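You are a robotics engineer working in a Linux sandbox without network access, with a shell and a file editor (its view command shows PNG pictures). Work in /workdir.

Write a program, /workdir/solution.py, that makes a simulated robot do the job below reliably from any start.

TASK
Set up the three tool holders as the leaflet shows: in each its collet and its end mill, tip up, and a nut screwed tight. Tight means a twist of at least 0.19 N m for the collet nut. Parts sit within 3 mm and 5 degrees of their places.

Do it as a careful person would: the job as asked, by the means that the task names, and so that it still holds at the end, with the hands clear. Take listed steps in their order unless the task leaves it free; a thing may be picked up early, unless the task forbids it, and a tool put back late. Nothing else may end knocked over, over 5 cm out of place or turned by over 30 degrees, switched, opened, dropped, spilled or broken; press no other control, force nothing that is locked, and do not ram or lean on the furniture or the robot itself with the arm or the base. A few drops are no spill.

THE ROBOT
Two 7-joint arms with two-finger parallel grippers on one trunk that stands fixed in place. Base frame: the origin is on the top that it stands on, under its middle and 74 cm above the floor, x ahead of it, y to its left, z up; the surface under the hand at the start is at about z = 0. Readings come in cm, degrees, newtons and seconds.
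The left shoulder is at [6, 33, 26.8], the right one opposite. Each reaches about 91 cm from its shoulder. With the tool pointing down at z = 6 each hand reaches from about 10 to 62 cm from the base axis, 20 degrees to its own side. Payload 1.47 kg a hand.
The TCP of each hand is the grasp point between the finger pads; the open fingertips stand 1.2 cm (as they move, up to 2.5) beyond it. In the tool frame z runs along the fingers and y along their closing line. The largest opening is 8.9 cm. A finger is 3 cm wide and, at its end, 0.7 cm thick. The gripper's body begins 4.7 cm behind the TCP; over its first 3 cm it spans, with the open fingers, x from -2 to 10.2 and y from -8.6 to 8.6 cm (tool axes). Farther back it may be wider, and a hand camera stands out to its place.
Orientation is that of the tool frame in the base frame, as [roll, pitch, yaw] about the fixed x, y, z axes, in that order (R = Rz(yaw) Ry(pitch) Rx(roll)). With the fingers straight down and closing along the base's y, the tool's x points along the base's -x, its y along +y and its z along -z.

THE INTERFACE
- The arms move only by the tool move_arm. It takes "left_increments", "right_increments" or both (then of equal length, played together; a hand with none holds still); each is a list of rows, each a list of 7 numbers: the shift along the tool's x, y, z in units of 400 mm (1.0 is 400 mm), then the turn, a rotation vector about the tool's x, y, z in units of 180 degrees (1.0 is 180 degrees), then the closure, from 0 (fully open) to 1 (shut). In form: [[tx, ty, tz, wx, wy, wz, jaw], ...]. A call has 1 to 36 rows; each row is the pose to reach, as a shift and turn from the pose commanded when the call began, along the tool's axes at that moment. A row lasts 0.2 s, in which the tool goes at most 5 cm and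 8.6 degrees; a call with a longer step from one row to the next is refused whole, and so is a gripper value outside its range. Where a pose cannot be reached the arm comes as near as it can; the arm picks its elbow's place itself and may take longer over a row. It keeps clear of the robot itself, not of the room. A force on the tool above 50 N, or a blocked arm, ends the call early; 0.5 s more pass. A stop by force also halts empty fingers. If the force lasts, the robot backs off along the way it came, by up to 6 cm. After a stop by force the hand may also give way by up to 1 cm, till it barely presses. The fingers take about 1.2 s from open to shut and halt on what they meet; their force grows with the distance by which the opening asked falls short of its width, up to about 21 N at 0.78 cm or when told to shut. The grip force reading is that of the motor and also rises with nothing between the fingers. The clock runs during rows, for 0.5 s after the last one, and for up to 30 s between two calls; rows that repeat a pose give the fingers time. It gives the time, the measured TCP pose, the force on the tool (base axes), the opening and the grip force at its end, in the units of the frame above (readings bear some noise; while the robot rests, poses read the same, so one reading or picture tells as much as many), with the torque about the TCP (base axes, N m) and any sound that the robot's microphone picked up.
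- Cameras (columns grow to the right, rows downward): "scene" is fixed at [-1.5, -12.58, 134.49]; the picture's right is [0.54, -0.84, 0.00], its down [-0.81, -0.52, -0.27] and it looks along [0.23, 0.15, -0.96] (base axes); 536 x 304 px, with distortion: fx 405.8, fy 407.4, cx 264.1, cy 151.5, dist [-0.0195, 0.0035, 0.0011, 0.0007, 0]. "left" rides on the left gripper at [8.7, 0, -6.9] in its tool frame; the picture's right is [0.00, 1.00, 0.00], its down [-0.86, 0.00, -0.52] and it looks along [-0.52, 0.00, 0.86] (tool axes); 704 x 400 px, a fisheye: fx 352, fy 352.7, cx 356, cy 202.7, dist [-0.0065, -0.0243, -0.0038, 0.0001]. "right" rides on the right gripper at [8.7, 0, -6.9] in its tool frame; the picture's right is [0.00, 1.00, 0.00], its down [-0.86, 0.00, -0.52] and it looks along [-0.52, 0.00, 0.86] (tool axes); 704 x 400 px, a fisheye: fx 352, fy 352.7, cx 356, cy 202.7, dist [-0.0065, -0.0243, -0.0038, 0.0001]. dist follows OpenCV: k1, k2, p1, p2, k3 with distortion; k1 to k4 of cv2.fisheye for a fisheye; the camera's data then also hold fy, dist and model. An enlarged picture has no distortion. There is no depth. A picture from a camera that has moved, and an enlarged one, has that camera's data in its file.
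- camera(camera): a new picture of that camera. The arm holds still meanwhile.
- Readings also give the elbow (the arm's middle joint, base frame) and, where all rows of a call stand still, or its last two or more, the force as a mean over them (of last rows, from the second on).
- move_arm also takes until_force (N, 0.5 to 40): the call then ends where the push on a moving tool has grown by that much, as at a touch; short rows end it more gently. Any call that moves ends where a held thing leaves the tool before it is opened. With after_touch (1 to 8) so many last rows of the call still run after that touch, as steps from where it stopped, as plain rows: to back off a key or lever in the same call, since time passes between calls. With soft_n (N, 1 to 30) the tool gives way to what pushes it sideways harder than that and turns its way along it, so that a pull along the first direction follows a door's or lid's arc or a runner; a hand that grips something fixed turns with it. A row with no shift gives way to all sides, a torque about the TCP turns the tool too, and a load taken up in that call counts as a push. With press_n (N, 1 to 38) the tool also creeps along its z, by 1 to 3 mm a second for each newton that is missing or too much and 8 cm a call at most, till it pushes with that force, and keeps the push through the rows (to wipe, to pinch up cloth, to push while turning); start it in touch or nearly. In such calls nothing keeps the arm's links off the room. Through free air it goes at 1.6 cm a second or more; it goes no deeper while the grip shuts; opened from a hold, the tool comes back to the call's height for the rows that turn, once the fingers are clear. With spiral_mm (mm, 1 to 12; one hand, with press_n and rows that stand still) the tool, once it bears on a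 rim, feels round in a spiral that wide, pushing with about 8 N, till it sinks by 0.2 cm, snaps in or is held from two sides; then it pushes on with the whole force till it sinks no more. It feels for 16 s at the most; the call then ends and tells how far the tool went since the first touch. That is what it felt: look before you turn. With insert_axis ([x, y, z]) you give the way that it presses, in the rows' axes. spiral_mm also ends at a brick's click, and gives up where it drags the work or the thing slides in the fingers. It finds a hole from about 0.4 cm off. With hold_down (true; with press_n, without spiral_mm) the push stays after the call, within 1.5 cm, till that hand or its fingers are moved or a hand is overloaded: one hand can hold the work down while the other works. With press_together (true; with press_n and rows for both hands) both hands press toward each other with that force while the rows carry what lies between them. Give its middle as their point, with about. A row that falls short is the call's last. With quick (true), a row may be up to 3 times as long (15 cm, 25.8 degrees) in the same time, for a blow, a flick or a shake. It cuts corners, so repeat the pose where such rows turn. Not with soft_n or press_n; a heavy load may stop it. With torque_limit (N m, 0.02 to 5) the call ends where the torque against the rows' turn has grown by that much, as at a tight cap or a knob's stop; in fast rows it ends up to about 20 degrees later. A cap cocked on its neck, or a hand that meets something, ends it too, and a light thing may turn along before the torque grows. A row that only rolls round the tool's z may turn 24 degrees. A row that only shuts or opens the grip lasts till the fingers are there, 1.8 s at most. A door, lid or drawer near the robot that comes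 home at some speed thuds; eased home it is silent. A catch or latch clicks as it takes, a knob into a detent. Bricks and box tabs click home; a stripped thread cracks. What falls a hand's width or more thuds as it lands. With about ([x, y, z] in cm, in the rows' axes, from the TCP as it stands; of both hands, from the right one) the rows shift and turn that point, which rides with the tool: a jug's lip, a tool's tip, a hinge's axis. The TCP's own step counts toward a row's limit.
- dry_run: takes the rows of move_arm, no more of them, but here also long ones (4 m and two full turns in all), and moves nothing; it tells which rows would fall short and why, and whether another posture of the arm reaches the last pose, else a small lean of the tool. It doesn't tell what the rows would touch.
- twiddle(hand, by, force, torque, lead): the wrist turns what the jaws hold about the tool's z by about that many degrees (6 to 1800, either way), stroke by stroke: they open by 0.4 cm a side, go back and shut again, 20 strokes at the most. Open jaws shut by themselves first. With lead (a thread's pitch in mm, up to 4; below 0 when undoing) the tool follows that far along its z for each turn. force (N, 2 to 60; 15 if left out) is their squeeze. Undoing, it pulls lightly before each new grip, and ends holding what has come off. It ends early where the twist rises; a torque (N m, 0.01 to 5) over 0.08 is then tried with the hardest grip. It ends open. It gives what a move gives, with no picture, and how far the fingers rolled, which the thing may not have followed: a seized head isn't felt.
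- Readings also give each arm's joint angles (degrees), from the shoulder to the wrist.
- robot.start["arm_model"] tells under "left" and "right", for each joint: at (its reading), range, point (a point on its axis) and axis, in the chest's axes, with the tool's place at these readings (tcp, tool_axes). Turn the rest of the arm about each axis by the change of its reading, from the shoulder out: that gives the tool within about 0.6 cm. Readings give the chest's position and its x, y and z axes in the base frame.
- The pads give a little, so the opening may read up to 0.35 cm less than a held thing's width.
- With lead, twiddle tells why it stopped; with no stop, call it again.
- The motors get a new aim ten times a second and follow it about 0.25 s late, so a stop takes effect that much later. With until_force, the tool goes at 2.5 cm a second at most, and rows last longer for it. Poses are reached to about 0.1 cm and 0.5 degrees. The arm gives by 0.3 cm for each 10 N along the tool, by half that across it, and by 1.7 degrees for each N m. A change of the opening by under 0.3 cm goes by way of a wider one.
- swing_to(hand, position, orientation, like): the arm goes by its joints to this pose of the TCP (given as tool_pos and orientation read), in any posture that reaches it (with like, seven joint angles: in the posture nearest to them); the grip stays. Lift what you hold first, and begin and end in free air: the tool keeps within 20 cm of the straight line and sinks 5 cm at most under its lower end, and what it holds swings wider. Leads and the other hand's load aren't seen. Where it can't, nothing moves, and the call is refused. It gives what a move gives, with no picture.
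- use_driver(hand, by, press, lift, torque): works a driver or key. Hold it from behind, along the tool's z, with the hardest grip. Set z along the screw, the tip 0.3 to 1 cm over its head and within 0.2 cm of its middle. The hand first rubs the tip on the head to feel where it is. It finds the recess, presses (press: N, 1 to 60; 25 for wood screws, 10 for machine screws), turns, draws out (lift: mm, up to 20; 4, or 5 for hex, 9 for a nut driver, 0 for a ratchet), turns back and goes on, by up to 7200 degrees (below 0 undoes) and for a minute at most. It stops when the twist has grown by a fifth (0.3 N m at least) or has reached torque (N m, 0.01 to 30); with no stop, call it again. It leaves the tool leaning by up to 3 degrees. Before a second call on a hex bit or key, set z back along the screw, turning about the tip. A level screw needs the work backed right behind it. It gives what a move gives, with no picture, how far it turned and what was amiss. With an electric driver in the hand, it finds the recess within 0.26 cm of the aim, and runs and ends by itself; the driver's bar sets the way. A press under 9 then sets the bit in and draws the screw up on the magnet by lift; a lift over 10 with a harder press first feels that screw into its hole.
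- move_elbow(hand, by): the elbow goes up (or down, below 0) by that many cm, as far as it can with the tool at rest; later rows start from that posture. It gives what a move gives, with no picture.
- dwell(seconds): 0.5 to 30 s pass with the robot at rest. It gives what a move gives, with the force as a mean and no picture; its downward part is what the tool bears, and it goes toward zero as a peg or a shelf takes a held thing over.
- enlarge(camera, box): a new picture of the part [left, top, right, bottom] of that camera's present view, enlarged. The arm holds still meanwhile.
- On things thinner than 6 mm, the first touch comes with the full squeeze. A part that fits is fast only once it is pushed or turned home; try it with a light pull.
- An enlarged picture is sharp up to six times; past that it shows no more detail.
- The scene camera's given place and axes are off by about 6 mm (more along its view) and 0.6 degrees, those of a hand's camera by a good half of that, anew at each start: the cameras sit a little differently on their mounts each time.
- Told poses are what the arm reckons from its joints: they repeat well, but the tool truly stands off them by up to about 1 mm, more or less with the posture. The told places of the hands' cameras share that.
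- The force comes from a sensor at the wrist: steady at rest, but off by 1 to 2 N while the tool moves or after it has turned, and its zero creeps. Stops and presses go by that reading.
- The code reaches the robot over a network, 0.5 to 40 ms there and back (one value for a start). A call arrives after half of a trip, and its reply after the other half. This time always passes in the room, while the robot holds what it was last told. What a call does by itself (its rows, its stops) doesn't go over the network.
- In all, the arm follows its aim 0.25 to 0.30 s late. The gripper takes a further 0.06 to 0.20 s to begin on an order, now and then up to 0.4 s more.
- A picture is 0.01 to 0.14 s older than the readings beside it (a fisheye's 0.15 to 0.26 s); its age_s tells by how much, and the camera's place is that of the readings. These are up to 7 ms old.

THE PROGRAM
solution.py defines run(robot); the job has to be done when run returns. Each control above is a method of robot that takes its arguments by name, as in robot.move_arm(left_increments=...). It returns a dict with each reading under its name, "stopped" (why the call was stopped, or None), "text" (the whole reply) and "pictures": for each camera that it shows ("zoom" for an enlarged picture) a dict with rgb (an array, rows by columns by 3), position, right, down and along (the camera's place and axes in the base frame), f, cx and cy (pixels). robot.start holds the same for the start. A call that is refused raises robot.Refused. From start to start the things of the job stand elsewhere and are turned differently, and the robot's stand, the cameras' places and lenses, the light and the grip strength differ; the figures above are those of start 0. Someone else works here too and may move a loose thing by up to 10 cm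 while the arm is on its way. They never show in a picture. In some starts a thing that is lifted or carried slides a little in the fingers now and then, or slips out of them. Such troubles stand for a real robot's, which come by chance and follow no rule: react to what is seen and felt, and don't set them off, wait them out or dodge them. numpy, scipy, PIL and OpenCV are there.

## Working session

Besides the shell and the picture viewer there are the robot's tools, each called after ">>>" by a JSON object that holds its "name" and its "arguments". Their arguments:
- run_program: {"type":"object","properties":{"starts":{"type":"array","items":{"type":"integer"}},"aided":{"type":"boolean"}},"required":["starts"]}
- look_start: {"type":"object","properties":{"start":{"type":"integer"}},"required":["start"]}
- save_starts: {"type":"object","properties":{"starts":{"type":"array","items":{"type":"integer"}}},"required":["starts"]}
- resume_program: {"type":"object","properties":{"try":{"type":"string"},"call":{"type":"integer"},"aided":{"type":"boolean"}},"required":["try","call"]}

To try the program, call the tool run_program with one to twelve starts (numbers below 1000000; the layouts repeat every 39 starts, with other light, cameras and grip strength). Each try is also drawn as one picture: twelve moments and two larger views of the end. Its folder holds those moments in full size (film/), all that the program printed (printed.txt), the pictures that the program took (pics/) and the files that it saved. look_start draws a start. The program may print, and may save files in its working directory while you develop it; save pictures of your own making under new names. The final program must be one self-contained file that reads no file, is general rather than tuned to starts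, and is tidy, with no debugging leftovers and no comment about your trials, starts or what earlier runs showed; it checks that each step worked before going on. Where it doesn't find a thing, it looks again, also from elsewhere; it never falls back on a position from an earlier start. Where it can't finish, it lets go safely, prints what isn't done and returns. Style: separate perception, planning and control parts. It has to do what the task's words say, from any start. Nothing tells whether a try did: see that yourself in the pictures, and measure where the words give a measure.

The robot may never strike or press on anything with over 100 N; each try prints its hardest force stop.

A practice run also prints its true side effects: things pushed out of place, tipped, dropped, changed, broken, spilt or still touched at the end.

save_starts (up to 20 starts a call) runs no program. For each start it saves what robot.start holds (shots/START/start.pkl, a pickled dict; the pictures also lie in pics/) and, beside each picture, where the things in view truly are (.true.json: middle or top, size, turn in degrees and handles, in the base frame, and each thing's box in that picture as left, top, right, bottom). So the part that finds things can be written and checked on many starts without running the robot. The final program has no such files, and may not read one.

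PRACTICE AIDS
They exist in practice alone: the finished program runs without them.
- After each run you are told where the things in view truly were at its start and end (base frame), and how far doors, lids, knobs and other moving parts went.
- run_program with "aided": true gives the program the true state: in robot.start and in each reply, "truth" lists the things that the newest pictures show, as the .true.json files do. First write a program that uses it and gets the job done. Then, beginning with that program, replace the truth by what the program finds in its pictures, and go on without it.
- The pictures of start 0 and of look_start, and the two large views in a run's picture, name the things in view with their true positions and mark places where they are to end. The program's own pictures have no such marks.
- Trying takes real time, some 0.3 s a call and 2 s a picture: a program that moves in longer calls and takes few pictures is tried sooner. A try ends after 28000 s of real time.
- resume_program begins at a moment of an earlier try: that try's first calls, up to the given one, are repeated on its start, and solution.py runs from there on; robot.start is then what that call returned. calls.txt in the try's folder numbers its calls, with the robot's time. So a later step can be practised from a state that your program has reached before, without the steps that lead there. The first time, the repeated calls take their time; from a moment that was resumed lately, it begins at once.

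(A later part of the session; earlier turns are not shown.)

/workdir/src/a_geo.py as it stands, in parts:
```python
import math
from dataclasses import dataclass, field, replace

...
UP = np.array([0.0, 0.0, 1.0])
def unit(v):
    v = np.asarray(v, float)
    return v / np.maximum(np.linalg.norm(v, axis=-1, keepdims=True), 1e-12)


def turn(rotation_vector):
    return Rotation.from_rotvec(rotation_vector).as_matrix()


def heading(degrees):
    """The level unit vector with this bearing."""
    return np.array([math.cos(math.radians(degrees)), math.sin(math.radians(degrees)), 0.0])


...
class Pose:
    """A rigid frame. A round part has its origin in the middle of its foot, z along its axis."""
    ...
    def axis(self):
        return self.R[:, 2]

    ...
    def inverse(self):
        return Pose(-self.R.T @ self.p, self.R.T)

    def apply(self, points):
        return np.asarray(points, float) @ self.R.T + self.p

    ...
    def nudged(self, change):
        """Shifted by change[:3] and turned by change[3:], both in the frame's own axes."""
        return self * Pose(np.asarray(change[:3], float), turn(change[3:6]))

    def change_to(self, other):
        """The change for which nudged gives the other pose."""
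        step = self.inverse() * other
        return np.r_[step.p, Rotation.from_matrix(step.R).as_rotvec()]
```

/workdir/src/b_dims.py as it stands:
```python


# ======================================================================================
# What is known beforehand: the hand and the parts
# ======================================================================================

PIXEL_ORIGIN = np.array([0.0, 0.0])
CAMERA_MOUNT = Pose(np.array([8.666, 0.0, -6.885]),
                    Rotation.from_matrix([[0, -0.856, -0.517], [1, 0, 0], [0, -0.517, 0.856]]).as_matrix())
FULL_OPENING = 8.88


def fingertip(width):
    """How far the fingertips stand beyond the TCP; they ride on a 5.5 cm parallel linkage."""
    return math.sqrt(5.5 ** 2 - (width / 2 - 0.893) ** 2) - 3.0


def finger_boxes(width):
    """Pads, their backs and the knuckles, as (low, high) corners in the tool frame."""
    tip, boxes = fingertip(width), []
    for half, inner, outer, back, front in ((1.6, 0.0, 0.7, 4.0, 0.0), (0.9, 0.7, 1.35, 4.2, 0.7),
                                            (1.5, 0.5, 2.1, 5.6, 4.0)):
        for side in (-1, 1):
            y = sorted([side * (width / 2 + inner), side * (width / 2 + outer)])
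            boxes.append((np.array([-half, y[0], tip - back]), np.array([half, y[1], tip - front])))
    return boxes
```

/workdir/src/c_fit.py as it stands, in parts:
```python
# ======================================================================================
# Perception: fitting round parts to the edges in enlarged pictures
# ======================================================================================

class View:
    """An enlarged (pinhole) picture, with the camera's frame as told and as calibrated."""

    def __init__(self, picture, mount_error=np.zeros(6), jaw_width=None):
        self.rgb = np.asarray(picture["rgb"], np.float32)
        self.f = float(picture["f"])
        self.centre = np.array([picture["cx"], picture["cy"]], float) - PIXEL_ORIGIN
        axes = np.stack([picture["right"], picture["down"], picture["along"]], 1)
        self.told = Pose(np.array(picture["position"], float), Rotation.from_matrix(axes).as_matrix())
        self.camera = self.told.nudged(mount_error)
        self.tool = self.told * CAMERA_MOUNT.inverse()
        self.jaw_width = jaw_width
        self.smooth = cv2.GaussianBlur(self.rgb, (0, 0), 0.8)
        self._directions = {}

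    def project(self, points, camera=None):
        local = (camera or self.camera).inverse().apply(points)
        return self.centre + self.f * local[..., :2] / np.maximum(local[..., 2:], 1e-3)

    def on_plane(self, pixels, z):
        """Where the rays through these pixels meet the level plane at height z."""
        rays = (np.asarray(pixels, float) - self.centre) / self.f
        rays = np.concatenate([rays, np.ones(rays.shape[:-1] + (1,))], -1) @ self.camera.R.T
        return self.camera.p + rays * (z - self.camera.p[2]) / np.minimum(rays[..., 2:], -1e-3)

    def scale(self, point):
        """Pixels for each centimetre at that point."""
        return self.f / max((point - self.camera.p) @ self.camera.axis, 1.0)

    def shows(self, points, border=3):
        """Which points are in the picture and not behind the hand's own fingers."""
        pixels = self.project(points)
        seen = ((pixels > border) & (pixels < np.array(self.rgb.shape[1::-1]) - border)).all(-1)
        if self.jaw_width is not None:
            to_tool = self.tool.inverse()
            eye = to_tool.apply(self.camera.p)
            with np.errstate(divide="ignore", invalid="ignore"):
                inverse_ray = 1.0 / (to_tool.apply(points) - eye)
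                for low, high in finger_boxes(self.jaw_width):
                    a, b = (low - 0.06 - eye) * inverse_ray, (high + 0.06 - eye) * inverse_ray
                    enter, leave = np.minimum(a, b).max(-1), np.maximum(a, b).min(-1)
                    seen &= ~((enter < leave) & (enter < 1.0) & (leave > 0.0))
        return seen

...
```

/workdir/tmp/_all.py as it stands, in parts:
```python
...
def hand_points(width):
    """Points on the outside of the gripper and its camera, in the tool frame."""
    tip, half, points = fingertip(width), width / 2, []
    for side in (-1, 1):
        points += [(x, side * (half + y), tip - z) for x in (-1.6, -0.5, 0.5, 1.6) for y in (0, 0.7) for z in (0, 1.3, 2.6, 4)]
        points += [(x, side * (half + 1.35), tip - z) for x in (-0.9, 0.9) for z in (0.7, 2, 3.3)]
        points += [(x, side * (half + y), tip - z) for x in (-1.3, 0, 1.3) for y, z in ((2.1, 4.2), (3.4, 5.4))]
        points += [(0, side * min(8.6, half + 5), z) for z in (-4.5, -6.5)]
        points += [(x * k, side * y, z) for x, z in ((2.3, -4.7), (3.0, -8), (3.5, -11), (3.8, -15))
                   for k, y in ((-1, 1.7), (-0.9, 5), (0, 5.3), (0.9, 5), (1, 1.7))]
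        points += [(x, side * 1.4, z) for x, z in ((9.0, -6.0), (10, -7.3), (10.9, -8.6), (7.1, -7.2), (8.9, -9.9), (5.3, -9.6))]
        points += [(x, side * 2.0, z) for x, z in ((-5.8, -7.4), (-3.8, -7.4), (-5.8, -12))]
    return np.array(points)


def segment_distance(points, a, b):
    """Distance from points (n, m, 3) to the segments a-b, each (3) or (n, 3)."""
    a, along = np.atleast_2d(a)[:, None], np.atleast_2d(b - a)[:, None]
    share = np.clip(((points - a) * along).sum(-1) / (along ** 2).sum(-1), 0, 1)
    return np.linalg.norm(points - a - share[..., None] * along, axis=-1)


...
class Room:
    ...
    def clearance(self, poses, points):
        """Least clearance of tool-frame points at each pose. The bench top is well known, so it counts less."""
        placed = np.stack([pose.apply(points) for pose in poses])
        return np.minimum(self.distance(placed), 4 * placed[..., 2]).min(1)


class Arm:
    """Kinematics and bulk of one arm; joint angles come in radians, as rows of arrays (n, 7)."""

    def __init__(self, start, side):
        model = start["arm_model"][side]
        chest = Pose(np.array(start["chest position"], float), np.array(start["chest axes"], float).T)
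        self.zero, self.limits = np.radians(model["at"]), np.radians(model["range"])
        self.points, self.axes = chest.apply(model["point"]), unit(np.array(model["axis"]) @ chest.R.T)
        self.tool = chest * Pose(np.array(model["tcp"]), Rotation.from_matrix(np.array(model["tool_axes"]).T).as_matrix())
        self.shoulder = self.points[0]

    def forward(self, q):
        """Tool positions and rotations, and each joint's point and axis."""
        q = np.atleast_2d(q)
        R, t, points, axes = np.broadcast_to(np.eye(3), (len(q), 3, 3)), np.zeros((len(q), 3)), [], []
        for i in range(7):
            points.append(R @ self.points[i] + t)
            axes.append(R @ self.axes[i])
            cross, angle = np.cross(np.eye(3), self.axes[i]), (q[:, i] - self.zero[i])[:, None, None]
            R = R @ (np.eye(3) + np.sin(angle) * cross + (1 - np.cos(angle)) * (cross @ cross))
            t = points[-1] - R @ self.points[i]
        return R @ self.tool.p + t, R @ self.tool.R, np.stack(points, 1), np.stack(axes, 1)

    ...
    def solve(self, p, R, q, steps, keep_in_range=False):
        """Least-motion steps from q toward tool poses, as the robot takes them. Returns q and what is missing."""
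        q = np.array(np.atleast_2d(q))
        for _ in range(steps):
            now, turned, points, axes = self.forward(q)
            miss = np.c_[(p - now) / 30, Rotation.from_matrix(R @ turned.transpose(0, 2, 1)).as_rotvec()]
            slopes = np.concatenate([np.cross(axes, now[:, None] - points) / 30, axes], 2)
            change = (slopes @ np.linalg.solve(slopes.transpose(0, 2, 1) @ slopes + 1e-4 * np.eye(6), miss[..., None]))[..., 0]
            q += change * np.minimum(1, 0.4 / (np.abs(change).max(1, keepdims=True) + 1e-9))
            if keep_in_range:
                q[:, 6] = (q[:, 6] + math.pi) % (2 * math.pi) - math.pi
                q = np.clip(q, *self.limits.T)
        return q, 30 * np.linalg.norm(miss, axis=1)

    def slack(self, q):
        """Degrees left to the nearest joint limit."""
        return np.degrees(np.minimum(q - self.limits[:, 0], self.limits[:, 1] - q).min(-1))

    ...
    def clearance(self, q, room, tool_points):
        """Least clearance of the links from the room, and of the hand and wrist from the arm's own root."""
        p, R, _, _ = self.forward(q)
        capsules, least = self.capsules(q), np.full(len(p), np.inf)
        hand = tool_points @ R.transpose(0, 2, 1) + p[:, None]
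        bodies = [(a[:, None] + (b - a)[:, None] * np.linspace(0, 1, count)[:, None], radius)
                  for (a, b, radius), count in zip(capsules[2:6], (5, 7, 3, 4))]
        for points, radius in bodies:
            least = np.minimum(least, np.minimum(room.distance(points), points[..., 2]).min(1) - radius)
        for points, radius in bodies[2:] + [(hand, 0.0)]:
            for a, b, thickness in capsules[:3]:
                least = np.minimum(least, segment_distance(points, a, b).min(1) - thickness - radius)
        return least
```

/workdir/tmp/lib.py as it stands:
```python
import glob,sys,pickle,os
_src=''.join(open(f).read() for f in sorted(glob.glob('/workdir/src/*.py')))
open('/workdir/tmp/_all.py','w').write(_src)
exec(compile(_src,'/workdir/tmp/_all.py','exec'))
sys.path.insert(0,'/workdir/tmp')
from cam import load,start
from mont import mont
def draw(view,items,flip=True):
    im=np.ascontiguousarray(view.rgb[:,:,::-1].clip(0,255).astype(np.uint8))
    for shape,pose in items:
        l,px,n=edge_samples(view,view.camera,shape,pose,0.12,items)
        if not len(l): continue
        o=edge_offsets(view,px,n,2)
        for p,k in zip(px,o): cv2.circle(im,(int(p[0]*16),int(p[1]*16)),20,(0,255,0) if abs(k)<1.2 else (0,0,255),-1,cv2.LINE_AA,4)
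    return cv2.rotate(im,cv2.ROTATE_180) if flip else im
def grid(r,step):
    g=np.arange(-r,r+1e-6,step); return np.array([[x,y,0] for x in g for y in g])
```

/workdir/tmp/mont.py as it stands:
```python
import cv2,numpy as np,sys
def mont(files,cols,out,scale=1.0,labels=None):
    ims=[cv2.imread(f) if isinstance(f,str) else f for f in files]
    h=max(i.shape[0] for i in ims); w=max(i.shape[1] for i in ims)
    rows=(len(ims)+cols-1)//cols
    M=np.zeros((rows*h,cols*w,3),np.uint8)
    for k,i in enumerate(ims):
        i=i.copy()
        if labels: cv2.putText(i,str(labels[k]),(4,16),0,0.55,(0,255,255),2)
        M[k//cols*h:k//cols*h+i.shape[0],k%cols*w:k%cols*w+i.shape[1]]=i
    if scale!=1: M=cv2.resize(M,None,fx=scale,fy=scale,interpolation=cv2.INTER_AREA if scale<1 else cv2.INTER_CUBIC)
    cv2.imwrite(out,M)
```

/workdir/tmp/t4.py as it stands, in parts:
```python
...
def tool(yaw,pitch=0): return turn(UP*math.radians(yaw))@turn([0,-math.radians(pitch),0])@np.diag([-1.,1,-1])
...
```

View /workdir/tmp/a.png

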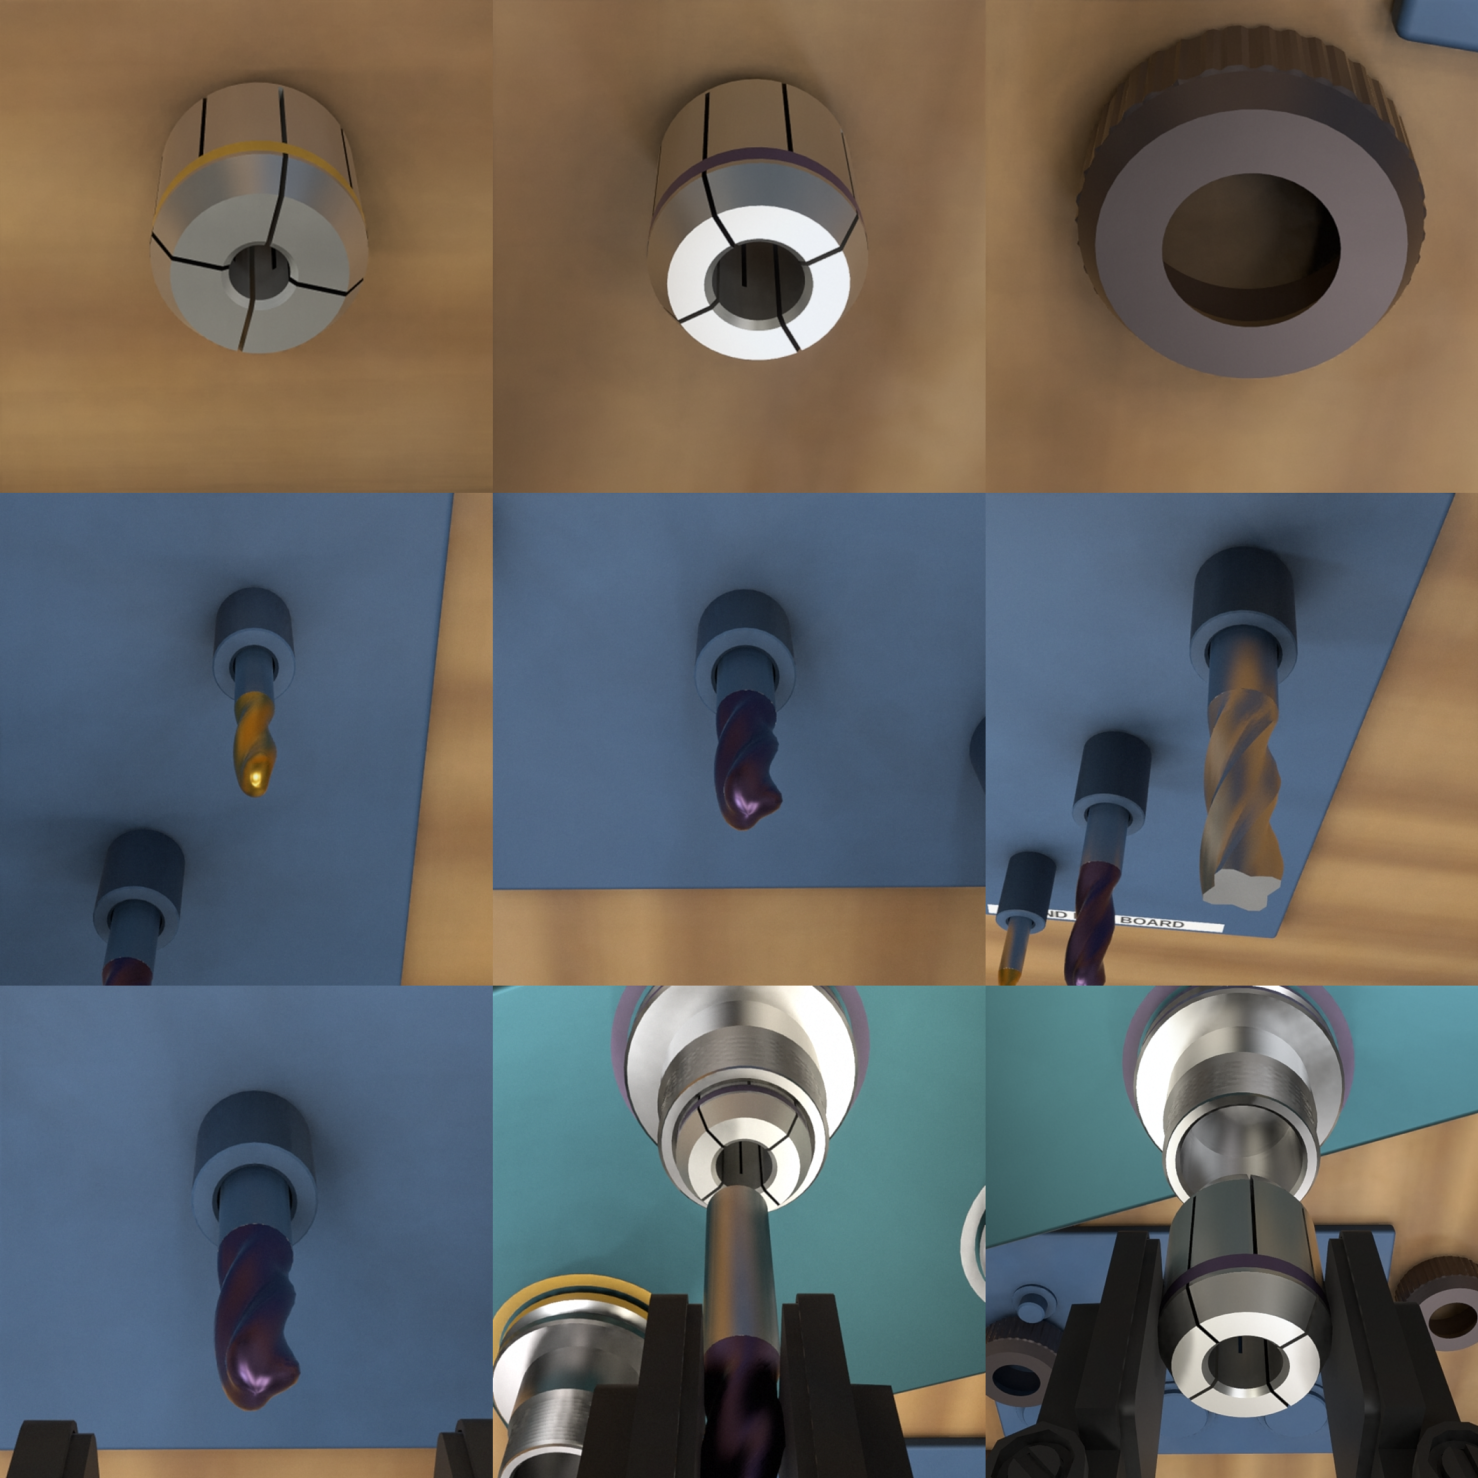

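```bash
cd /workdir; python3 - <<'E'
import re
s=open('src/c_fit.py').read()
old=s[s.index('class View:'):s.index('    def scale(self, point):')]
new='''class View:
    """A picture of a hand's camera, with the camera's frame as told and as calibrated."""

    def __init__(self, picture, mount_error=np.zeros(6), jaw_width=None):
        self.rgb = np.asarray(picture["rgb"], np.float32)
        self.lens = Lens(picture)
        axes = np.stack([picture["right"], picture["down"], picture["along"]], 1)
        self.told = Pose(np.array(picture["position"], float), Rotation.from_matrix(axes).as_matrix())
        self.camera = self.told.nudged(mount_error)
        self.tool = self.told * CAMERA_MOUNT.inverse()
        self.jaw_width = jaw_width
        self.smooth = cv2.GaussianBlur(self.rgb, (0, 0), 0.8)
        self._directions = {}

    def project(self, points, camera=None):
        return self.lens.pixels((camera or self.camera).inverse().apply(points))

'''
s=s.replace(old,'''class Lens:
    """A fisheye, or the plain lens of an enlarged picture."""

    def __init__(self, picture):
        self.f = np.array([picture["f"], picture.get("fy", picture["f"])], float)
        self.centre = np.array([picture["cx"], picture["cy"]], float)
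        self.size = np.array(np.shape(picture["rgb"])[1::-1])
        self.bend = np.r_[picture["dist"][::-1], 1.0] if picture.get("model") == "fisheye" else None

    def pixels(self, local):
        if self.bend is None:
            return self.centre + self.f * local[..., :2] / np.maximum(local[..., 2:], 1e-3)
        aside = np.linalg.norm(local[..., :2], axis=-1, keepdims=True) + 1e-9
        angle = np.minimum(np.arctan2(aside, local[..., 2:]), 1.45)
        return self.centre + self.f * local[..., :2] / aside * angle * np.polyval(self.bend, angle ** 2)

    def covers(self, pixels, border):
        return ((pixels > border) & (pixels < self.size - border)).all(-1)


'''+new)
s=s.replace("return self.f / max((point - self.camera.p) @ self.camera.axis, 1.0)","return self.lens.f[0] / max((point - self.camera.p) @ self.camera.axis, 1.0)")
s=s.replace('''        pixels = self.project(points)
        seen = ((pixels > border) & (pixels < np.array(self.rgb.shape[1::-1]) - border)).all(-1)
''','''        seen = self.lens.covers(self.project(points), border)
''')
open('src/c_fit.py','w').write(s)
s=open('src/b_dims.py').read()
s=s.replace("PIXEL_ORIGIN = np.array([0.0, 0.0])\n","")
open('src/b_dims.py','w').write(s)
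E
cat > src/f_arm.py <<'E'


# ======================================================================================
# Planning: the arms and what they must keep clear of
# ======================================================================================

def hand_points(width):
    """Points on the outside of the gripper and its camera, in the tool frame."""
    tip, half, points = fingertip(width), width / 2, []
    for side in (-1, 1):
        points += [(x, side * (half + y), tip - z)
                   for x in (-1.6, -0.5, 0.5, 1.6) for y in (0, 0.7) for z in (0, 1.3, 2.6, 4)]
        points += [(x, side * (half + 1.35), tip - z) for x in (-0.9, 0.9) for z in (0.7, 2, 3.3)]
        points += [(x, side * (half + y), tip - z) for x in (-1.3, 0, 1.3) for y, z in ((2.1, 4.2), (3.4, 5.4))]
        points += [(0, side * min(8.6, half + 5), z) for z in (-4.5, -6.5)]
        points += [(x * k, side * y, z) for x, z in ((2.3, -4.7), (3.0, -8), (3.5, -11), (3.8, -15))
                   for k, y in ((-1, 1.7), (-0.9, 5), (0, 5.3), (0.9, 5), (1, 1.7))]
        points += [(x, side * 1.4, z) for x, z in ((9.0, -6.0), (10, -7.3), (10.9, -8.6), (7.1, -7.2), (8.9, -9.9),
                                                   (5.3, -9.6))]
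        points += [(x, side * 2.0, z) for x, z in ((-5.8, -7.4), (-3.8, -7.4), (-5.8, -12))]
    return np.array(points)


def segment_distance(points, a, b):
    """Distance from points (n, m, 3) to the segments a-b, each (3) or (n, 3)."""
    a, along = np.atleast_2d(a)[:, None], np.atleast_2d(b - a)[:, None]
    share = np.clip(((points - a) * along).sum(-1) / (along ** 2).sum(-1), 0, 1)
    return np.linalg.norm(points - a - share[..., None] * along, axis=-1)


@dataclass(frozen=True)
class Solid:
    """An upright obstacle: a box with rounded corners, from the bench up to its top."""
    centre: np.ndarray
    top: float
    half: tuple = (0.0, 0.0)
    radius: float = 0.0
    yaw: float = 0.0

    def outside(self, points):
        """Level distance from the footprint; below 0 inside it."""
        dx = np.abs((points - self.centre) @ heading(self.yaw)) - self.half[0]
        dy = np.abs((points - self.centre) @ heading(self.yaw + 90)) - self.half[1]
        return np.hypot(np.maximum(dx, 0), np.maximum(dy, 0)) + np.minimum(np.maximum(dx, dy), 0) - self.radius

    def distance(self, points):
        level, above = self.outside(points), points[..., 2] - self.top
        return np.hypot(np.maximum(level, 0), np.maximum(above, 0)) + np.minimum(np.maximum(level, above), 0)


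@dataclass(frozen=True)
class Backdrop:
    """Whatever stands along the back of the bench: it begins at x = front(y) and leans back as it rises."""
    y: tuple = (-80.0, 80.0)
    front: tuple = (44.0, 44.0)
    lean: float = 0.45
    top: float = 27.0

    def distance(self, points):
        ahead = np.interp(points[..., 1], self.y, self.front) + self.lean * points[..., 2] - points[..., 0]
        return np.maximum(ahead / math.hypot(1, self.lean), points[..., 2] - self.top)


MAST = [(np.array([5.5, 0, 9.5]), np.array([-8.0, 0, 9.5]), 3.2),
        (np.array([-1.0, 0, 0]), np.array([-1.0, 0, 4.0]), 5.0),
        (np.array([-1.5, 0, 11.0]), np.array([-16.5, 0, 74.0]), 3.0)]
SHELF_FRONT, SHELF_UNDERSIDE = 27.0, 66.0


class Room:
    """Everything that one arm must keep clear of, other than the bench top."""

    def __init__(self, solids, backdrop, capsules):
        self.solids, self.backdrop, self.capsules = list(solids), backdrop, list(capsules) + MAST

    def distance(self, points):
        """Distance from points (n, m, 3) to the nearest obstacle; far ones are left out."""
        nearest = np.maximum(SHELF_FRONT - points[..., 0], SHELF_UNDERSIDE - points[..., 2])
        nearest = np.minimum(nearest, self.backdrop.distance(points))
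        low, high = points.min((0, 1)), points.max((0, 1))
        for solid in self.solids:
            reach = math.hypot(*solid.half) + solid.radius + 8.0
            if low[2] < solid.top + 8 and ((low - reach < solid.centre) & (solid.centre < high + reach))[:2].all():
                nearest = np.minimum(nearest, solid.distance(points))
        for a, b, radius in self.capsules:
            if ((low - radius - 8 < np.maximum(a, b)) & (np.minimum(a, b) < high + radius + 8)).all():
                nearest = np.minimum(nearest, segment_distance(points, a, b) - radius)
        return nearest

    def clearance(self, p, R, points):
        """Least clearance of tool-frame points at each pose. The bench top is well known, so it counts less."""
        placed = points @ R.transpose(0, 2, 1) + p[:, None]
        return np.minimum(self.distance(placed), 4 * placed[..., 2]).min(1)


class Arm:
    """Kinematics and bulk of one arm; joint angles come in radians, as rows of arrays (n, 7)."""

    EASY = np.radians([0, -10, 0, 130, 0, 70, 0])

    def __init__(self, start, side):
        model = start["arm_model"][side]
        chest = Pose(np.array(start["chest position"], float), np.array(start["chest axes"], float).T)
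        self.zero, self.limits = np.radians(model["at"]), np.radians(model["range"])
        self.points, self.axes = chest.apply(model["point"]), unit(np.array(model["axis"]) @ chest.R.T)
        self.tool = chest * Pose(np.array(model["tcp"]), rotation(np.array(model["tool_axes"]).T))
        self.shoulder = self.points[0]

    def forward(self, q):
        """Tool positions and rotations, and each joint's point and axis."""
        q = np.atleast_2d(q)
        R, t, points, axes = np.broadcast_to(np.eye(3), (len(q), 3, 3)), np.zeros((len(q), 3)), [], []
        for i in range(7):
            points.append(R @ self.points[i] + t)
            axes.append(R @ self.axes[i])
            cross, angle = np.cross(np.eye(3), self.axes[i]), (q[:, i] - self.zero[i])[:, None, None]
            R = R @ (np.eye(3) + np.sin(angle) * cross + (1 - np.cos(angle)) * (cross @ cross))
            t = points[-1] - R @ self.points[i]
        return R @ self.tool.p + t, R @ self.tool.R, np.stack(points, 1), np.stack(axes, 1)

    def pose(self, q):
        p, R, _, _ = self.forward(q)
        return Pose(p[0], R[0])

    def solve(self, p, R, q, steps, keep_in_range=False):
        """Least-motion steps from q toward tool poses, as the robot takes them. Returns q and what is missing."""
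        q = np.array(np.atleast_2d(q))
        for _ in range(steps):
            now, turned, points, axes = self.forward(q)
            miss = np.c_[(p - now) / 30, Rotation.from_matrix(R @ turned.transpose(0, 2, 1)).as_rotvec()]
            slopes = np.concatenate([np.cross(axes, now[:, None] - points) / 30, axes], 2)
            normal = slopes.transpose(0, 2, 1) @ slopes + 1e-4 * np.eye(6)
            change = (slopes @ np.linalg.solve(normal, miss[..., None]))[..., 0]
            q += change * np.minimum(1, 0.4 / (np.abs(change).max(1, keepdims=True) + 1e-9))
            if keep_in_range:
                q[:, 6] = (q[:, 6] + math.pi) % (2 * math.pi) - math.pi
                q = np.clip(q, *self.limits.T)
        return q, 30 * np.linalg.norm(miss, axis=1)

    def postures(self, p, R):
        """Postures that reach the tool poses, with the elbow swung various ways; and the pose that each is for."""
        wrist = p - 25 * R[..., 2] - self.shoulder
        facing = np.sign(self.axes[0, 2]) * np.arctan2(wrist[:, 1], wrist[:, 0])
        swivels = np.radians([0, 35, -35, 70, -70])
        which = np.repeat(np.arange(len(p)), len(swivels))
        q = np.tile(self.EASY, (len(which), 1))
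        q[:, 2] = -np.tile(swivels, len(p))
        q[:, 0], q[:, 1] = facing[which] - q[:, 2], q[:, 1] - np.abs(q[:, 2]) / 4
        _, turned, _, axes = self.forward(q)
        left = (R[which] @ turned.transpose(0, 2, 1))
        q[:, 6] = (Rotation.from_matrix(left).as_rotvec() * axes[:, 6]).sum(1)
        q, miss = self.solve(p[which], R[which], q, 18, keep_in_range=True)
        return q[miss < 0.03], which[miss < 0.03]

    def slack(self, q):
        """Degrees left to the nearest joint limit."""
        return np.degrees(np.minimum(q - self.limits[:, 0], self.limits[:, 1] - q).min(-1))

    def strain(self, q):
        """How awkward each posture is."""
        return ((q - self.EASY) ** 2 * [0.1, 0.2, 0.4, 0.1, 0.4, 0.2, 0.03]).sum(-1) + 4 / (np.abs(self.slack(q)) + 1)

    def capsules(self, q):
        """Column, shoulder, upper arm, forearm, wrist, knuckle and hand, as (one end, other end, radius)."""
        p, R, points, axes = self.forward(q)
        foot, knuckle = points[:, 0] * [1, 1, 0], p - 24.7 * R[..., 2]
        return [(foot, points[:, 0], 5.3), (points[:, 1] - 6 * axes[:, 1], points[:, 1] + 6 * axes[:, 1], 5.0),
                (points[:, 1], points[:, 3], 6.5), (points[:, 3], points[:, 4], 6.0),
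                (points[:, 5] - 4 * axes[:, 5], points[:, 5] + 4 * axes[:, 5], 4.8),
                (knuckle, p - 15 * R[..., 2], 4.3), (p - 15 * R[..., 2], p - 4 * R[..., 2], 10.5)]

    def clearance(self, q, room, tool_points):
        """Least clearance of the links from the room, and of the hand and wrist from the arm's own root."""
        p, R, _, _ = self.forward(q)
        capsules, least = self.capsules(q), np.full(len(p), np.inf)
        hand = tool_points @ R.transpose(0, 2, 1) + p[:, None]
        bodies = [(a[:, None] + (b - a)[:, None] * np.linspace(0, 1, count)[:, None], radius)
                  for (a, b, radius), count in zip(capsules[2:6], (5, 7, 3, 4))]
        for points, radius in bodies:
            least = np.minimum(least, np.minimum(room.distance(points), points[..., 2]).min(1) - radius)
        for points, radius in bodies[2:] + [(hand, 0.0)]:
            for a, b, thickness in capsules[:3]:
                least = np.minimum(least, segment_distance(points, a, b).min(1) - thickness - radius)
        return least


class Pathfinder:
    """Finds postures and ways for one arm in a room, with the hand and its load given as tool-frame points."""

    def __init__(self, arm, room, bulk):
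        self.arm, self.room, self.bulk = arm, room, bulk

    def clearance(self, q):
        p, R, _, _ = self.arm.forward(q)
        return np.minimum(self.room.clearance(p, R, self.bulk), self.arm.clearance(q, self.room, self.bulk))

    def posture(self, poses):
        """The easiest clear posture for any of the poses, which come in order of preference; or None."""
        q, which = self.arm.postures(*stacked(poses))
        if not len(q):
            return None
        clearance = self.clearance(q)
        cost = self.arm.strain(q) + 0.05 * which + 1 / np.clip(clearance, 0.1, 4)
        cost[(clearance < 0.8) | (self.arm.slack(q) < 3)] = np.inf
        return q[cost.argmin()] if np.isfinite(cost.min()) else None

    def is_clear(self, a, b, margins):
        """Whether the joints can go straight from a to b. Near its ends the way may be as tight as they are."""
        share = np.linspace(0, 1, int(np.degrees(np.abs(b - a).max()) / 3) + 4)
        q = a + share[:, None] * (b - a)
        p = self.arm.forward(q)[0]
        needed = np.minimum(2.0, np.minimum(margins[0] + 0.1 * np.linalg.norm(p - p[0], axis=1),
                                            margins[1] + 0.1 * np.linalg.norm(p - p[-1], axis=1)) - 0.4)
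        sag = min(p[0, 2], p[-1, 2]) - p[:, 2].min()
        stray = segment_distance(p[None], p[0], p[-1] + 1e-6).max()
        return sag < 3.5 and stray < 15 and bool((self.clearance(q) > needed).all())

    def route(self, start, goal):
        """Postures to swing through, one after the other, from start to goal; or None."""
        margins = self.clearance(np.array([start, goal]))
        if self.is_clear(start, goal, margins):
            return [goal]
        chance = np.random.default_rng(0)
        share = chance.uniform(-0.1, 1.1, (500, 1)) + chance.normal(0, 0.25, (500, 7))
        stops = start + share * (goal - start) + chance.normal(0, 0.25, (500, 7)) * chance.uniform(0, 1.5, (500, 1))
        stops = stops[self.arm.slack(stops) > 5]
        stops = stops[self.clearance(stops) > 2.0]
        stops = stops[np.argsort(np.linalg.norm(stops - start, axis=1) + np.linalg.norm(stops - goal, axis=1))][:60]
        first, last = [], []
        for stop in stops:
            out, home = self.is_clear(start, stop, (margins[0], 9)), self.is_clear(stop, goal, (9, margins[1]))
            if out and home:
                return [stop, goal]
            first += [stop] * out
            last += [stop] * home
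        for a, b in itertools.product(first[:8], last[:8]):
            if self.is_clear(a, b, (9, 9)):
                return [a, b, goal]
        return None
E
python3 - <<'E'
s=open('/workdir/src/a_geo.py').read()
s=s.replace("import math\n","import itertools\nimport math\n",1)
s=s.replace('''def heading(degrees):''','''def rotation(axes):
    """The true rotation nearest to axes (columns) that were read with some rounding."""
    return Rotation.from_matrix(axes).as_matrix()


def pointing_down(yaw, pitch=0.0):
    """A tool's rotation. At yaw 0 its camera is on the robot's side; a pitch above 0 raises the camera."""
    return turn(UP * math.radians(yaw)) @ turn([0, -math.radians(pitch), 0]) @ np.diag([-1.0, 1.0, -1.0])


def heading(degrees):''',1)
s+='''

def stacked(poses):
    return np.array([pose.p for pose in poses]), np.array([pose.R for pose in poses])
'''
open('/workdir/src/a_geo.py','w').write(s)
s=open('/workdir/src/b_dims.py').read()
s=s.replace('''CAMERA_MOUNT = Pose(np.array([8.666, 0.0, -6.885]),
                    Rotation.from_matrix([[0, -0.856, -0.517], [1, 0, 0], [0, -0.517, 0.856]]).as_matrix())''','''CAMERA_MOUNT = Pose(np.array([8.666, 0.0, -6.885]), rotation([[0, -0.856, -0.517], [1, 0, 0], [0, -0.517, 0.856]]))''')
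open('/workdir/src/b_dims.py','w').write(s)
s=open('/workdir/src/c_fit.py').read()
s=s.replace("Rotation.from_matrix(axes).as_matrix()","rotation(axes)")
open('/workdir/src/c_fit.py','w').write(s)
E
cat > src/h_hand.py <<'E'


# ======================================================================================
# Control: one hand
# ======================================================================================

class Trouble(Exception):
    """A step did not work out; the text says what was seen or felt."""


class Hand:
    """Moves one arm, works its fingers and takes pictures with its camera."""

    def __init__(self, robot, side):
        self.robot, self.side = robot, side
        self.arm = Arm(robot.start, side)
        self.lens = Lens(robot.start["pictures"][side])
        self.mount_error = np.zeros(6)
        self.closure = 1 - robot.start[side + "_gripper_width"] / FULL_OPENING
        self.at_rest = True
        self._read(robot.start)

    def _read(self, reply):
        def reading(name):
            return np.array(reply[f"{self.side}_{name}"], float)
        self.pose = Pose(reading("tool_pos"), Rotation.from_euler("xyz", reading("orientation"), True).as_matrix())
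        self.q = np.radians(reading("joint angles"))
        self.width, self.force = float(reading("gripper_width")), reading("force")
        self.stopped = reply.get("stopped")
        if not self.stopped and "out of reach" in reply.get("text", ""):
            self.stopped = "the pose is out of reach"

    def _play(self, rows, **guards):
        rows = [[*map(float, row), min(1.0, max(0.0, self.closure))] for row in rows]
        self._read(self.robot.move_arm(**{self.side + "_increments": rows}, **guards))

    def slide(self, target, step=3.5, rest=0, **guards):
        """Goes straight to the pose by step cm a row. Returns why it stopped short, or None."""
        while True:
            start, change = self.pose, self.pose.change_to(target)
            needed = max(1, math.ceil(np.linalg.norm(change[:3]) / step), math.ceil(np.linalg.norm(change[3:]) / 0.13))
            count = min(needed, 36 - rest)
            shares = [k / needed for k in range(1, count + 1)] + [count / needed] * rest
            self._play([share * np.r_[change[:3] / 40, change[3:] / math.pi] for share in shares], **guards)
            self.at_rest = rest >= 3 and not self.stopped
            if self.stopped:
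                return self.stopped
            self.pose = start.nudged(change * shares[-1])
            if count == needed:
                return None

    def swing(self, q):
        """Goes by the joints to this posture. Returns why it did not get there, or None."""
        goal = self.arm.pose(q)
        try:
            self._read(self.robot.swing_to(hand=self.side, position=goal.p.tolist(), like=np.degrees(q).tolist(),
                                           orientation=Rotation.from_matrix(goal.R).as_euler("xyz", True).tolist()))
        except self.robot.Refused as refusal:
            return str(refusal)
        self.at_rest = False
        return self.stopped

    def set_opening(self, width):
        self.closure, pose = 1 - width / FULL_OPENING, self.pose
        self._play([np.zeros(6)])
        self.pose = pose

    def settle(self):
        """Pictures lag behind the readings, so the arm rests before one is taken."""
        if not self.at_rest:
            self._read(self.robot.dwell(seconds=0.6))
            self.at_rest = True

    def _view(self, picture):
        view = View(picture, self.mount_error, self.width)
        self.pose = view.tool
        return view

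    def look(self):
        self.settle()
        return self._view(self.robot.camera(camera=self.side)["pictures"][self.side])

    def zoom(self, point, radius):
        """An enlarged picture of what lies within radius of the point."""
        self.settle()
        local = (self.pose * CAMERA_MOUNT).nudged(self.mount_error).inverse().apply(point)
        half = np.clip(self.lens.f[0] * math.asin(min(0.9, radius / np.linalg.norm(local))), 30, self.lens.size[1] / 2)
        middle = np.clip(self.lens.pixels(local), half, self.lens.size - half)
        box = [int(round(v)) for v in np.r_[middle - half, middle + half]]
        return self._view(self.robot.enlarge(camera=self.side, box=box)["pictures"]["zoom"])
E
cat > tmp/exp3.py <<'E'


import pickle, time
def keep(view_pic,name,hand,extra=None):
    cv2.imwrite(name+'.png',view_pic['rgb'][:,:,::-1]); pickle.dump({**{k:v for k,v in view_pic.items() if k!='rgb'},'width':hand.width,'q':hand.q,'extra':extra},open(name+'.pkl','wb'))
class RecHand(Hand):
    def _view(self,picture):
        self.pic=picture; return super()._view(picture)
def other_caps(h): return [(a[0],b[0],r) for a,b,r in h.arm.capsules(h.q)]
def run(robot):
    np.set_printoptions(suppress=True,precision=1,linewidth=200)
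    H={s:RecHand(robot,s) for s in ('left','right')}
    T={}
    def note(rep):
        for t in rep.get('truth',[]): T[t['name'],tuple(t.get('centre',()))]=t
    note(robot.start)
    def goto(h,poses):
        o=H['right' if h.side=='left' else 'left']
        pf=Pathfinder(h.arm,Room([Solid(np.array([25.,0,0]),20.,(30,60))],Backdrop(),other_caps(o)),hand_points(8.8))
        t=time.time(); q=pf.posture(poses)
        if q is None: print('no posture',poses[0].p); return False
        r=pf.route(h.q,q)
        if r is None: print('no route',np.degrees(h.q),np.degrees(q)); return False
        for k in r:
            q0=h.q; t0=robot.dwell(seconds=.5)['time_s'] if 0 else 0; why=h.swing(k)
            if why or np.degrees(np.abs(h.q-k).max())>4: print(h.side,'swing',why,np.degrees(q0),np.degrees(k),np.degrees(h.q))
        if len(r)>1: print('vias',len(r))
        return True
    def gaze(x,y,yaw,z=38.,pitch=-10):
        R=pointing_down(yaw,pitch); return Pose(np.array([x,y,z])-R@CAMERA_MOUNT.p,R)
    L,Rr=H['left'],H['right']
    goto(Rr,[gaze(32,-30,-90)])
    seen={}
    def survey(h,tag):
        h.settle(); rep=robot.camera(camera=h.side); note(rep); v=h._view(rep['pictures'][h.side]); keep(h.pic,f'w_{tag}',h)
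        for k,t in list(T.items()):
            if 'centre' in t and ('collet' in t['name'] or 'mill' in t['name']) and 'board' not in t['name']:
                c=np.array(t['centre']); d=c-v.camera.p
                if v.shows(c[None],30)[0] and np.hypot(*d[:2])<24 and seen.get(k,0)<2:
                    seen[k]=seen.get(k,0)+1; h.zoom(c+np.r_[np.random.uniform(-.7,.7,2),0],5 if 'mill' not in t['name'] else 6); keep(h.pic,f'z_{tag}_{list(T).index(k)}',h,t)
    for i,y in enumerate((-8,6,20,34)):
        if goto(L,[gaze(30,y,90)]): survey(L,f'L{i}')
    for i,y in enumerate((4,-10,-24)):
        if goto(Rr,[gaze(30,y,-90)]): survey(Rr,f'R{i}')
    pickle.dump(list(T.values()),open('truth.pkl','wb'))
E
cat src/*.py tmp/exp3.py > solution.py; python3 - <<'E'
exec(open('/workdir/tmp/lib.py').read())
import time
np.set_printoptions(suppress=True,precision=1,linewidth=200)
def gaze(x,y,yaw,z=38.,pitch=-10):
    R=pointing_down(yaw,pitch); return Pose(np.array([x,y,z])-R@CAMERA_MOUNT.p,R)
for s in range(39):
    st=start(s); A={k:Arm(st,k) for k in('left','right')}; Q={k:np.radians(st[k+'_joint angles']) for k in A}
    out=[]; t=time.time()
    for k,g in [('right',gaze(32,-30,-90))]+[('left',gaze(30,y,90)) for y in(-8,6,20,34)]+[('right',gaze(30,y,-90)) for y in(4,-10,-24)]:
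        o='left' if k=='right' else 'right'
        pf=Pathfinder(A[k],Room([Solid(np.array([25.,0,0]),20.,(30,60))],Backdrop(),[(a[0],b[0],r) for a,b,r in A[o].capsules(Q[o])]),hand_points(8.8))
        q=pf.posture([g]); r=None if q is None else pf.route(Q[k],q)
        out.append('P' if q is None else 'R' if r is None else str(len(r)))
        if r: Q[k]=q
        if s==0: print(np.degrees(q),pf.clearance(q[None]))
    print(s,out,round(time.time()-t,2))
E
```

```text
AttributeError: 'NoneType' object has no attribute 'degrees'

The above exception was the direct cause of the following exception:

Traceback (most recent call last):
  File "<stdin>", line 15, in <module>
TypeError: loop of ufunc does not support argument 0 of type NoneType which has no callable degrees method
```

```bash
cd /workdir; python3 - <<'E'
exec(open('/workdir/tmp/lib.py').read())
np.set_printoptions(suppress=True,precision=1,linewidth=200)
def gaze(x,y,yaw,z=38.,pitch=-10):
    R=pointing_down(yaw,pitch); return Pose(np.array([x,y,z])-R@CAMERA_MOUNT.p,R)
st=start(0); A=Arm(st,'right'); g=gaze(32,-30,-90); print(g.p)
q,w=A.postures(*stacked([g])); print(np.degrees(q))
room=Room([Solid(np.array([25.,0,0]),20.,(30,60))],Backdrop(),[])
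print(A.clearance(q,room,hand_points(8.8)))
for a,b,r in A.capsules(q[:1]): print(a,b,r)
E
```

```text
[ 32.  -37.3  29.7]
[[ -17.3  -41.    -0.6  140.3    9.2   83.8 -108.9]
 [  13.7  -45.4  -22.3  140.5   -5.7   83.2  -91.6]
 [ -46.1  -44.    19.4  139.3   21.8   88.8 -124.1]
 [  25.2  -49.5  -29.6  140.2  -12.1   84.6  -84.1]
 [ -56.3  -46.9   25.7  138.7   26.3   91.8 -129.7]]
[0.3 0.3 0.3 0.3 0.3]
[[  6. -33.   0.]] [[  6.  -33.   26.8]] 5.3
[[  4.2 -38.7  26.8]] [[  7.8 -27.3  26.8]] 5.0
[[  6.  -33.   26.8]] [[ -8.6 -28.5  52.4]] 6.5
[[ -8.6 -28.5  52.4]] [[ 24.8 -39.2  54.4]] 6.0
[[ 23.5 -42.9  53.8]] [[ 26.1 -35.5  55.1]] 4.8
[[ 32.  -41.6  54. ]] [[ 32.  -39.9  44.5]] 4.3
[[ 32.  -39.9  44.5]] [[ 32.  -38.   33.7]] 10.5
```

```bash
cd /workdir; sed -i 's/Solid(np.array(\[25.,0,0\]),20.,(30,60))/Solid(np.array([35.,0,0]),17.,(20,60))/' tmp/exp3.py; cat src/*.py tmp/exp3.py > solution.py; python3 - <<'E'
exec(open('/workdir/tmp/lib.py').read())
import time
np.set_printoptions(suppress=True,precision=1,linewidth=200)
def gaze(x,y,yaw,z=38.,pitch=-10):
    R=pointing_down(yaw,pitch); return Pose(np.array([x,y,z])-R@CAMERA_MOUNT.p,R)
for s in range(39):
    st=start(s); A={k:Arm(st,k) for k in('left','right')}; Q={k:np.radians(st[k+'_joint angles']) for k in A}
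    out=[]; t=time.time()
    for k,g in [('right',gaze(32,-30,-90))]+[('left',gaze(30,y,90)) for y in(-8,6,20,34)]+[('right',gaze(30,y,-90)) for y in(4,-10,-24)]:
        o='left' if k=='right' else 'right'
        pf=Pathfinder(A[k],Room([Solid(np.array([35.,0,0]),17.,(20,60))],Backdrop(),[(a[0],b[0],r) for a,b,r in A[o].capsules(Q[o])]),hand_points(8.8))
        q=pf.posture([g]); r=None if q is None else pf.route(Q[k],q)
        out.append('P' if q is None else 'R' if r is None else str(len(r)))
        if r: Q[k]=q
        if s==0: print(np.degrees(q),pf.clearance(q[None]))
    print(s,out,round(time.time()-t,2))
E
```

```text
[ -17.3  -41.    -0.6  140.3    9.2   83.8 -108.9] [5.6]
[ 51.6 -18.9  -0.2 126.9   6.8  64.4 -41.1] [5.9]
[ 33.9 -38.6  -0.4 140.7   8.5  72.5 -58.6] [6.7]
[  4.7 -48.5  -0.6 145.    9.6  82.8 -86.9] [6.]
[ -26.7  -41.5   -0.6  140.3    8.5   85.9 -118.1] [5.4]
[ 47.5 -25.   -0.2 131.8   7.3  66.  -45.2] [6.1]
[ 26.7 -42.9  -0.5 143.    8.9  75.6 -65.5] [6.5]
[ -5.  -48.2  -0.7 144.6   9.5  84.7 -96.4] [5.8]
0 ['1', '1', '1', '1', '1', '1', '1', '1'] 0.13
1 ['1', '1', '1', '1', '1', '1', '1', '1'] 0.11
2 ['1', '1', '1', '1', '1', '1', '1', '1'] 0.12
3 ['1', '1', '1', '1', '1', '1', '1', '1'] 0.12
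4 ['1', '1', '1', '1', '1', '1', '1', '1'] 0.13
5 ['1', '1', '1', '1', '1', '1', '1', '1'] 0.14
6 ['1', '1', '1', '1', '1', '1', '1', '1'] 0.12
7 ['1', '1', '1', '1', '1', '1', '1', '1'] 0.13
8 ['1', '1', '1', '1', '1', '1', '1', '1'] 0.12
9 ['1', '1', '1', '1', '1', '1', '1', '1'] 0.12
10 ['1', '1', '1', '1', '1', '1', '1', '1'] 0.12
11 ['1', '1', '1', '1', '1', '1', '1', '1'] 0.11
12 ['1', '1', '1', '1', '1', '1', '1', '1'] 0.11
13 ['1', '1', '1', '1', '1', '1', '1', '1'] 0.12
14 ['2', '1', '1', '1', '1', '1', '1', '1'] 0.23
15 ['1', '1', '1', '1', '1', '1', '1', '1'] 0.12
16 ['1', '1', '1', '1', '1', '1', '1', '1'] 0.12
17 ['2', '1', '1', '1', '1', '1', '1', '1'] 0.2
18 ['2', '1', '1', '1', '1', '1', '1', '1'] 0.21
19 ['1', '1', '1', '1', '1', '1', '1', '1'] 0.12
20 ['1', '1', '1', '1', '1', '1', '1', '1'] 0.11
21 ['1', '1', '1', '1', '1', '1', '1', '1'] 0.12
22 ['1', '1', '1', '1', '1', '1', '1', '1'] 0.12
23 ['1', '1', '1', '1', '1', '1', '1', '1'] 0.12
24 ['1', '1', '1', '1', '1', '1', '1', '1'] 0.12
25 ['1', '1', '1', '1', '1', '1', '1', '1'] 0.12
26 ['2', '1', '1', '1', '1', '1', '1', '1'] 0.18
27 ['1', '1', '1', '1', '1', '1', '1', '1'] 0.12
28 ['1', '1', '1', '1', '1', '1', '1', '1'] 0.11
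29 ['1', '1', '1', '1', '1', '1', '1', '1'] 0.11
30 ['1', '1', '1', '1', '1', '1', '1', '1'] 0.12
31 ['2', '1', '1', '1', '1', '1', '1', '1'] 0.21
32 ['1', '1', '1', '1', '1', '1', '1', '1'] 0.13
33 ['1', '1', '1', '1', '1', '1', '1', '1'] 0.12
34 ['1', '1', '1', '1', '1', '1', '1', '1'] 0.12
35 ['1', '1', '1', '1', '1', '1', '1', '1'] 0.12
36 ['1', '1', '1', '1', '1', '1', '1', '1'] 0.12
37 ['2', '1', '1', '1', '1', '1', '1', '1'] 0.2
38 ['1', '1', '1', '1', '1', '1', '1', '1'] 0.11
```

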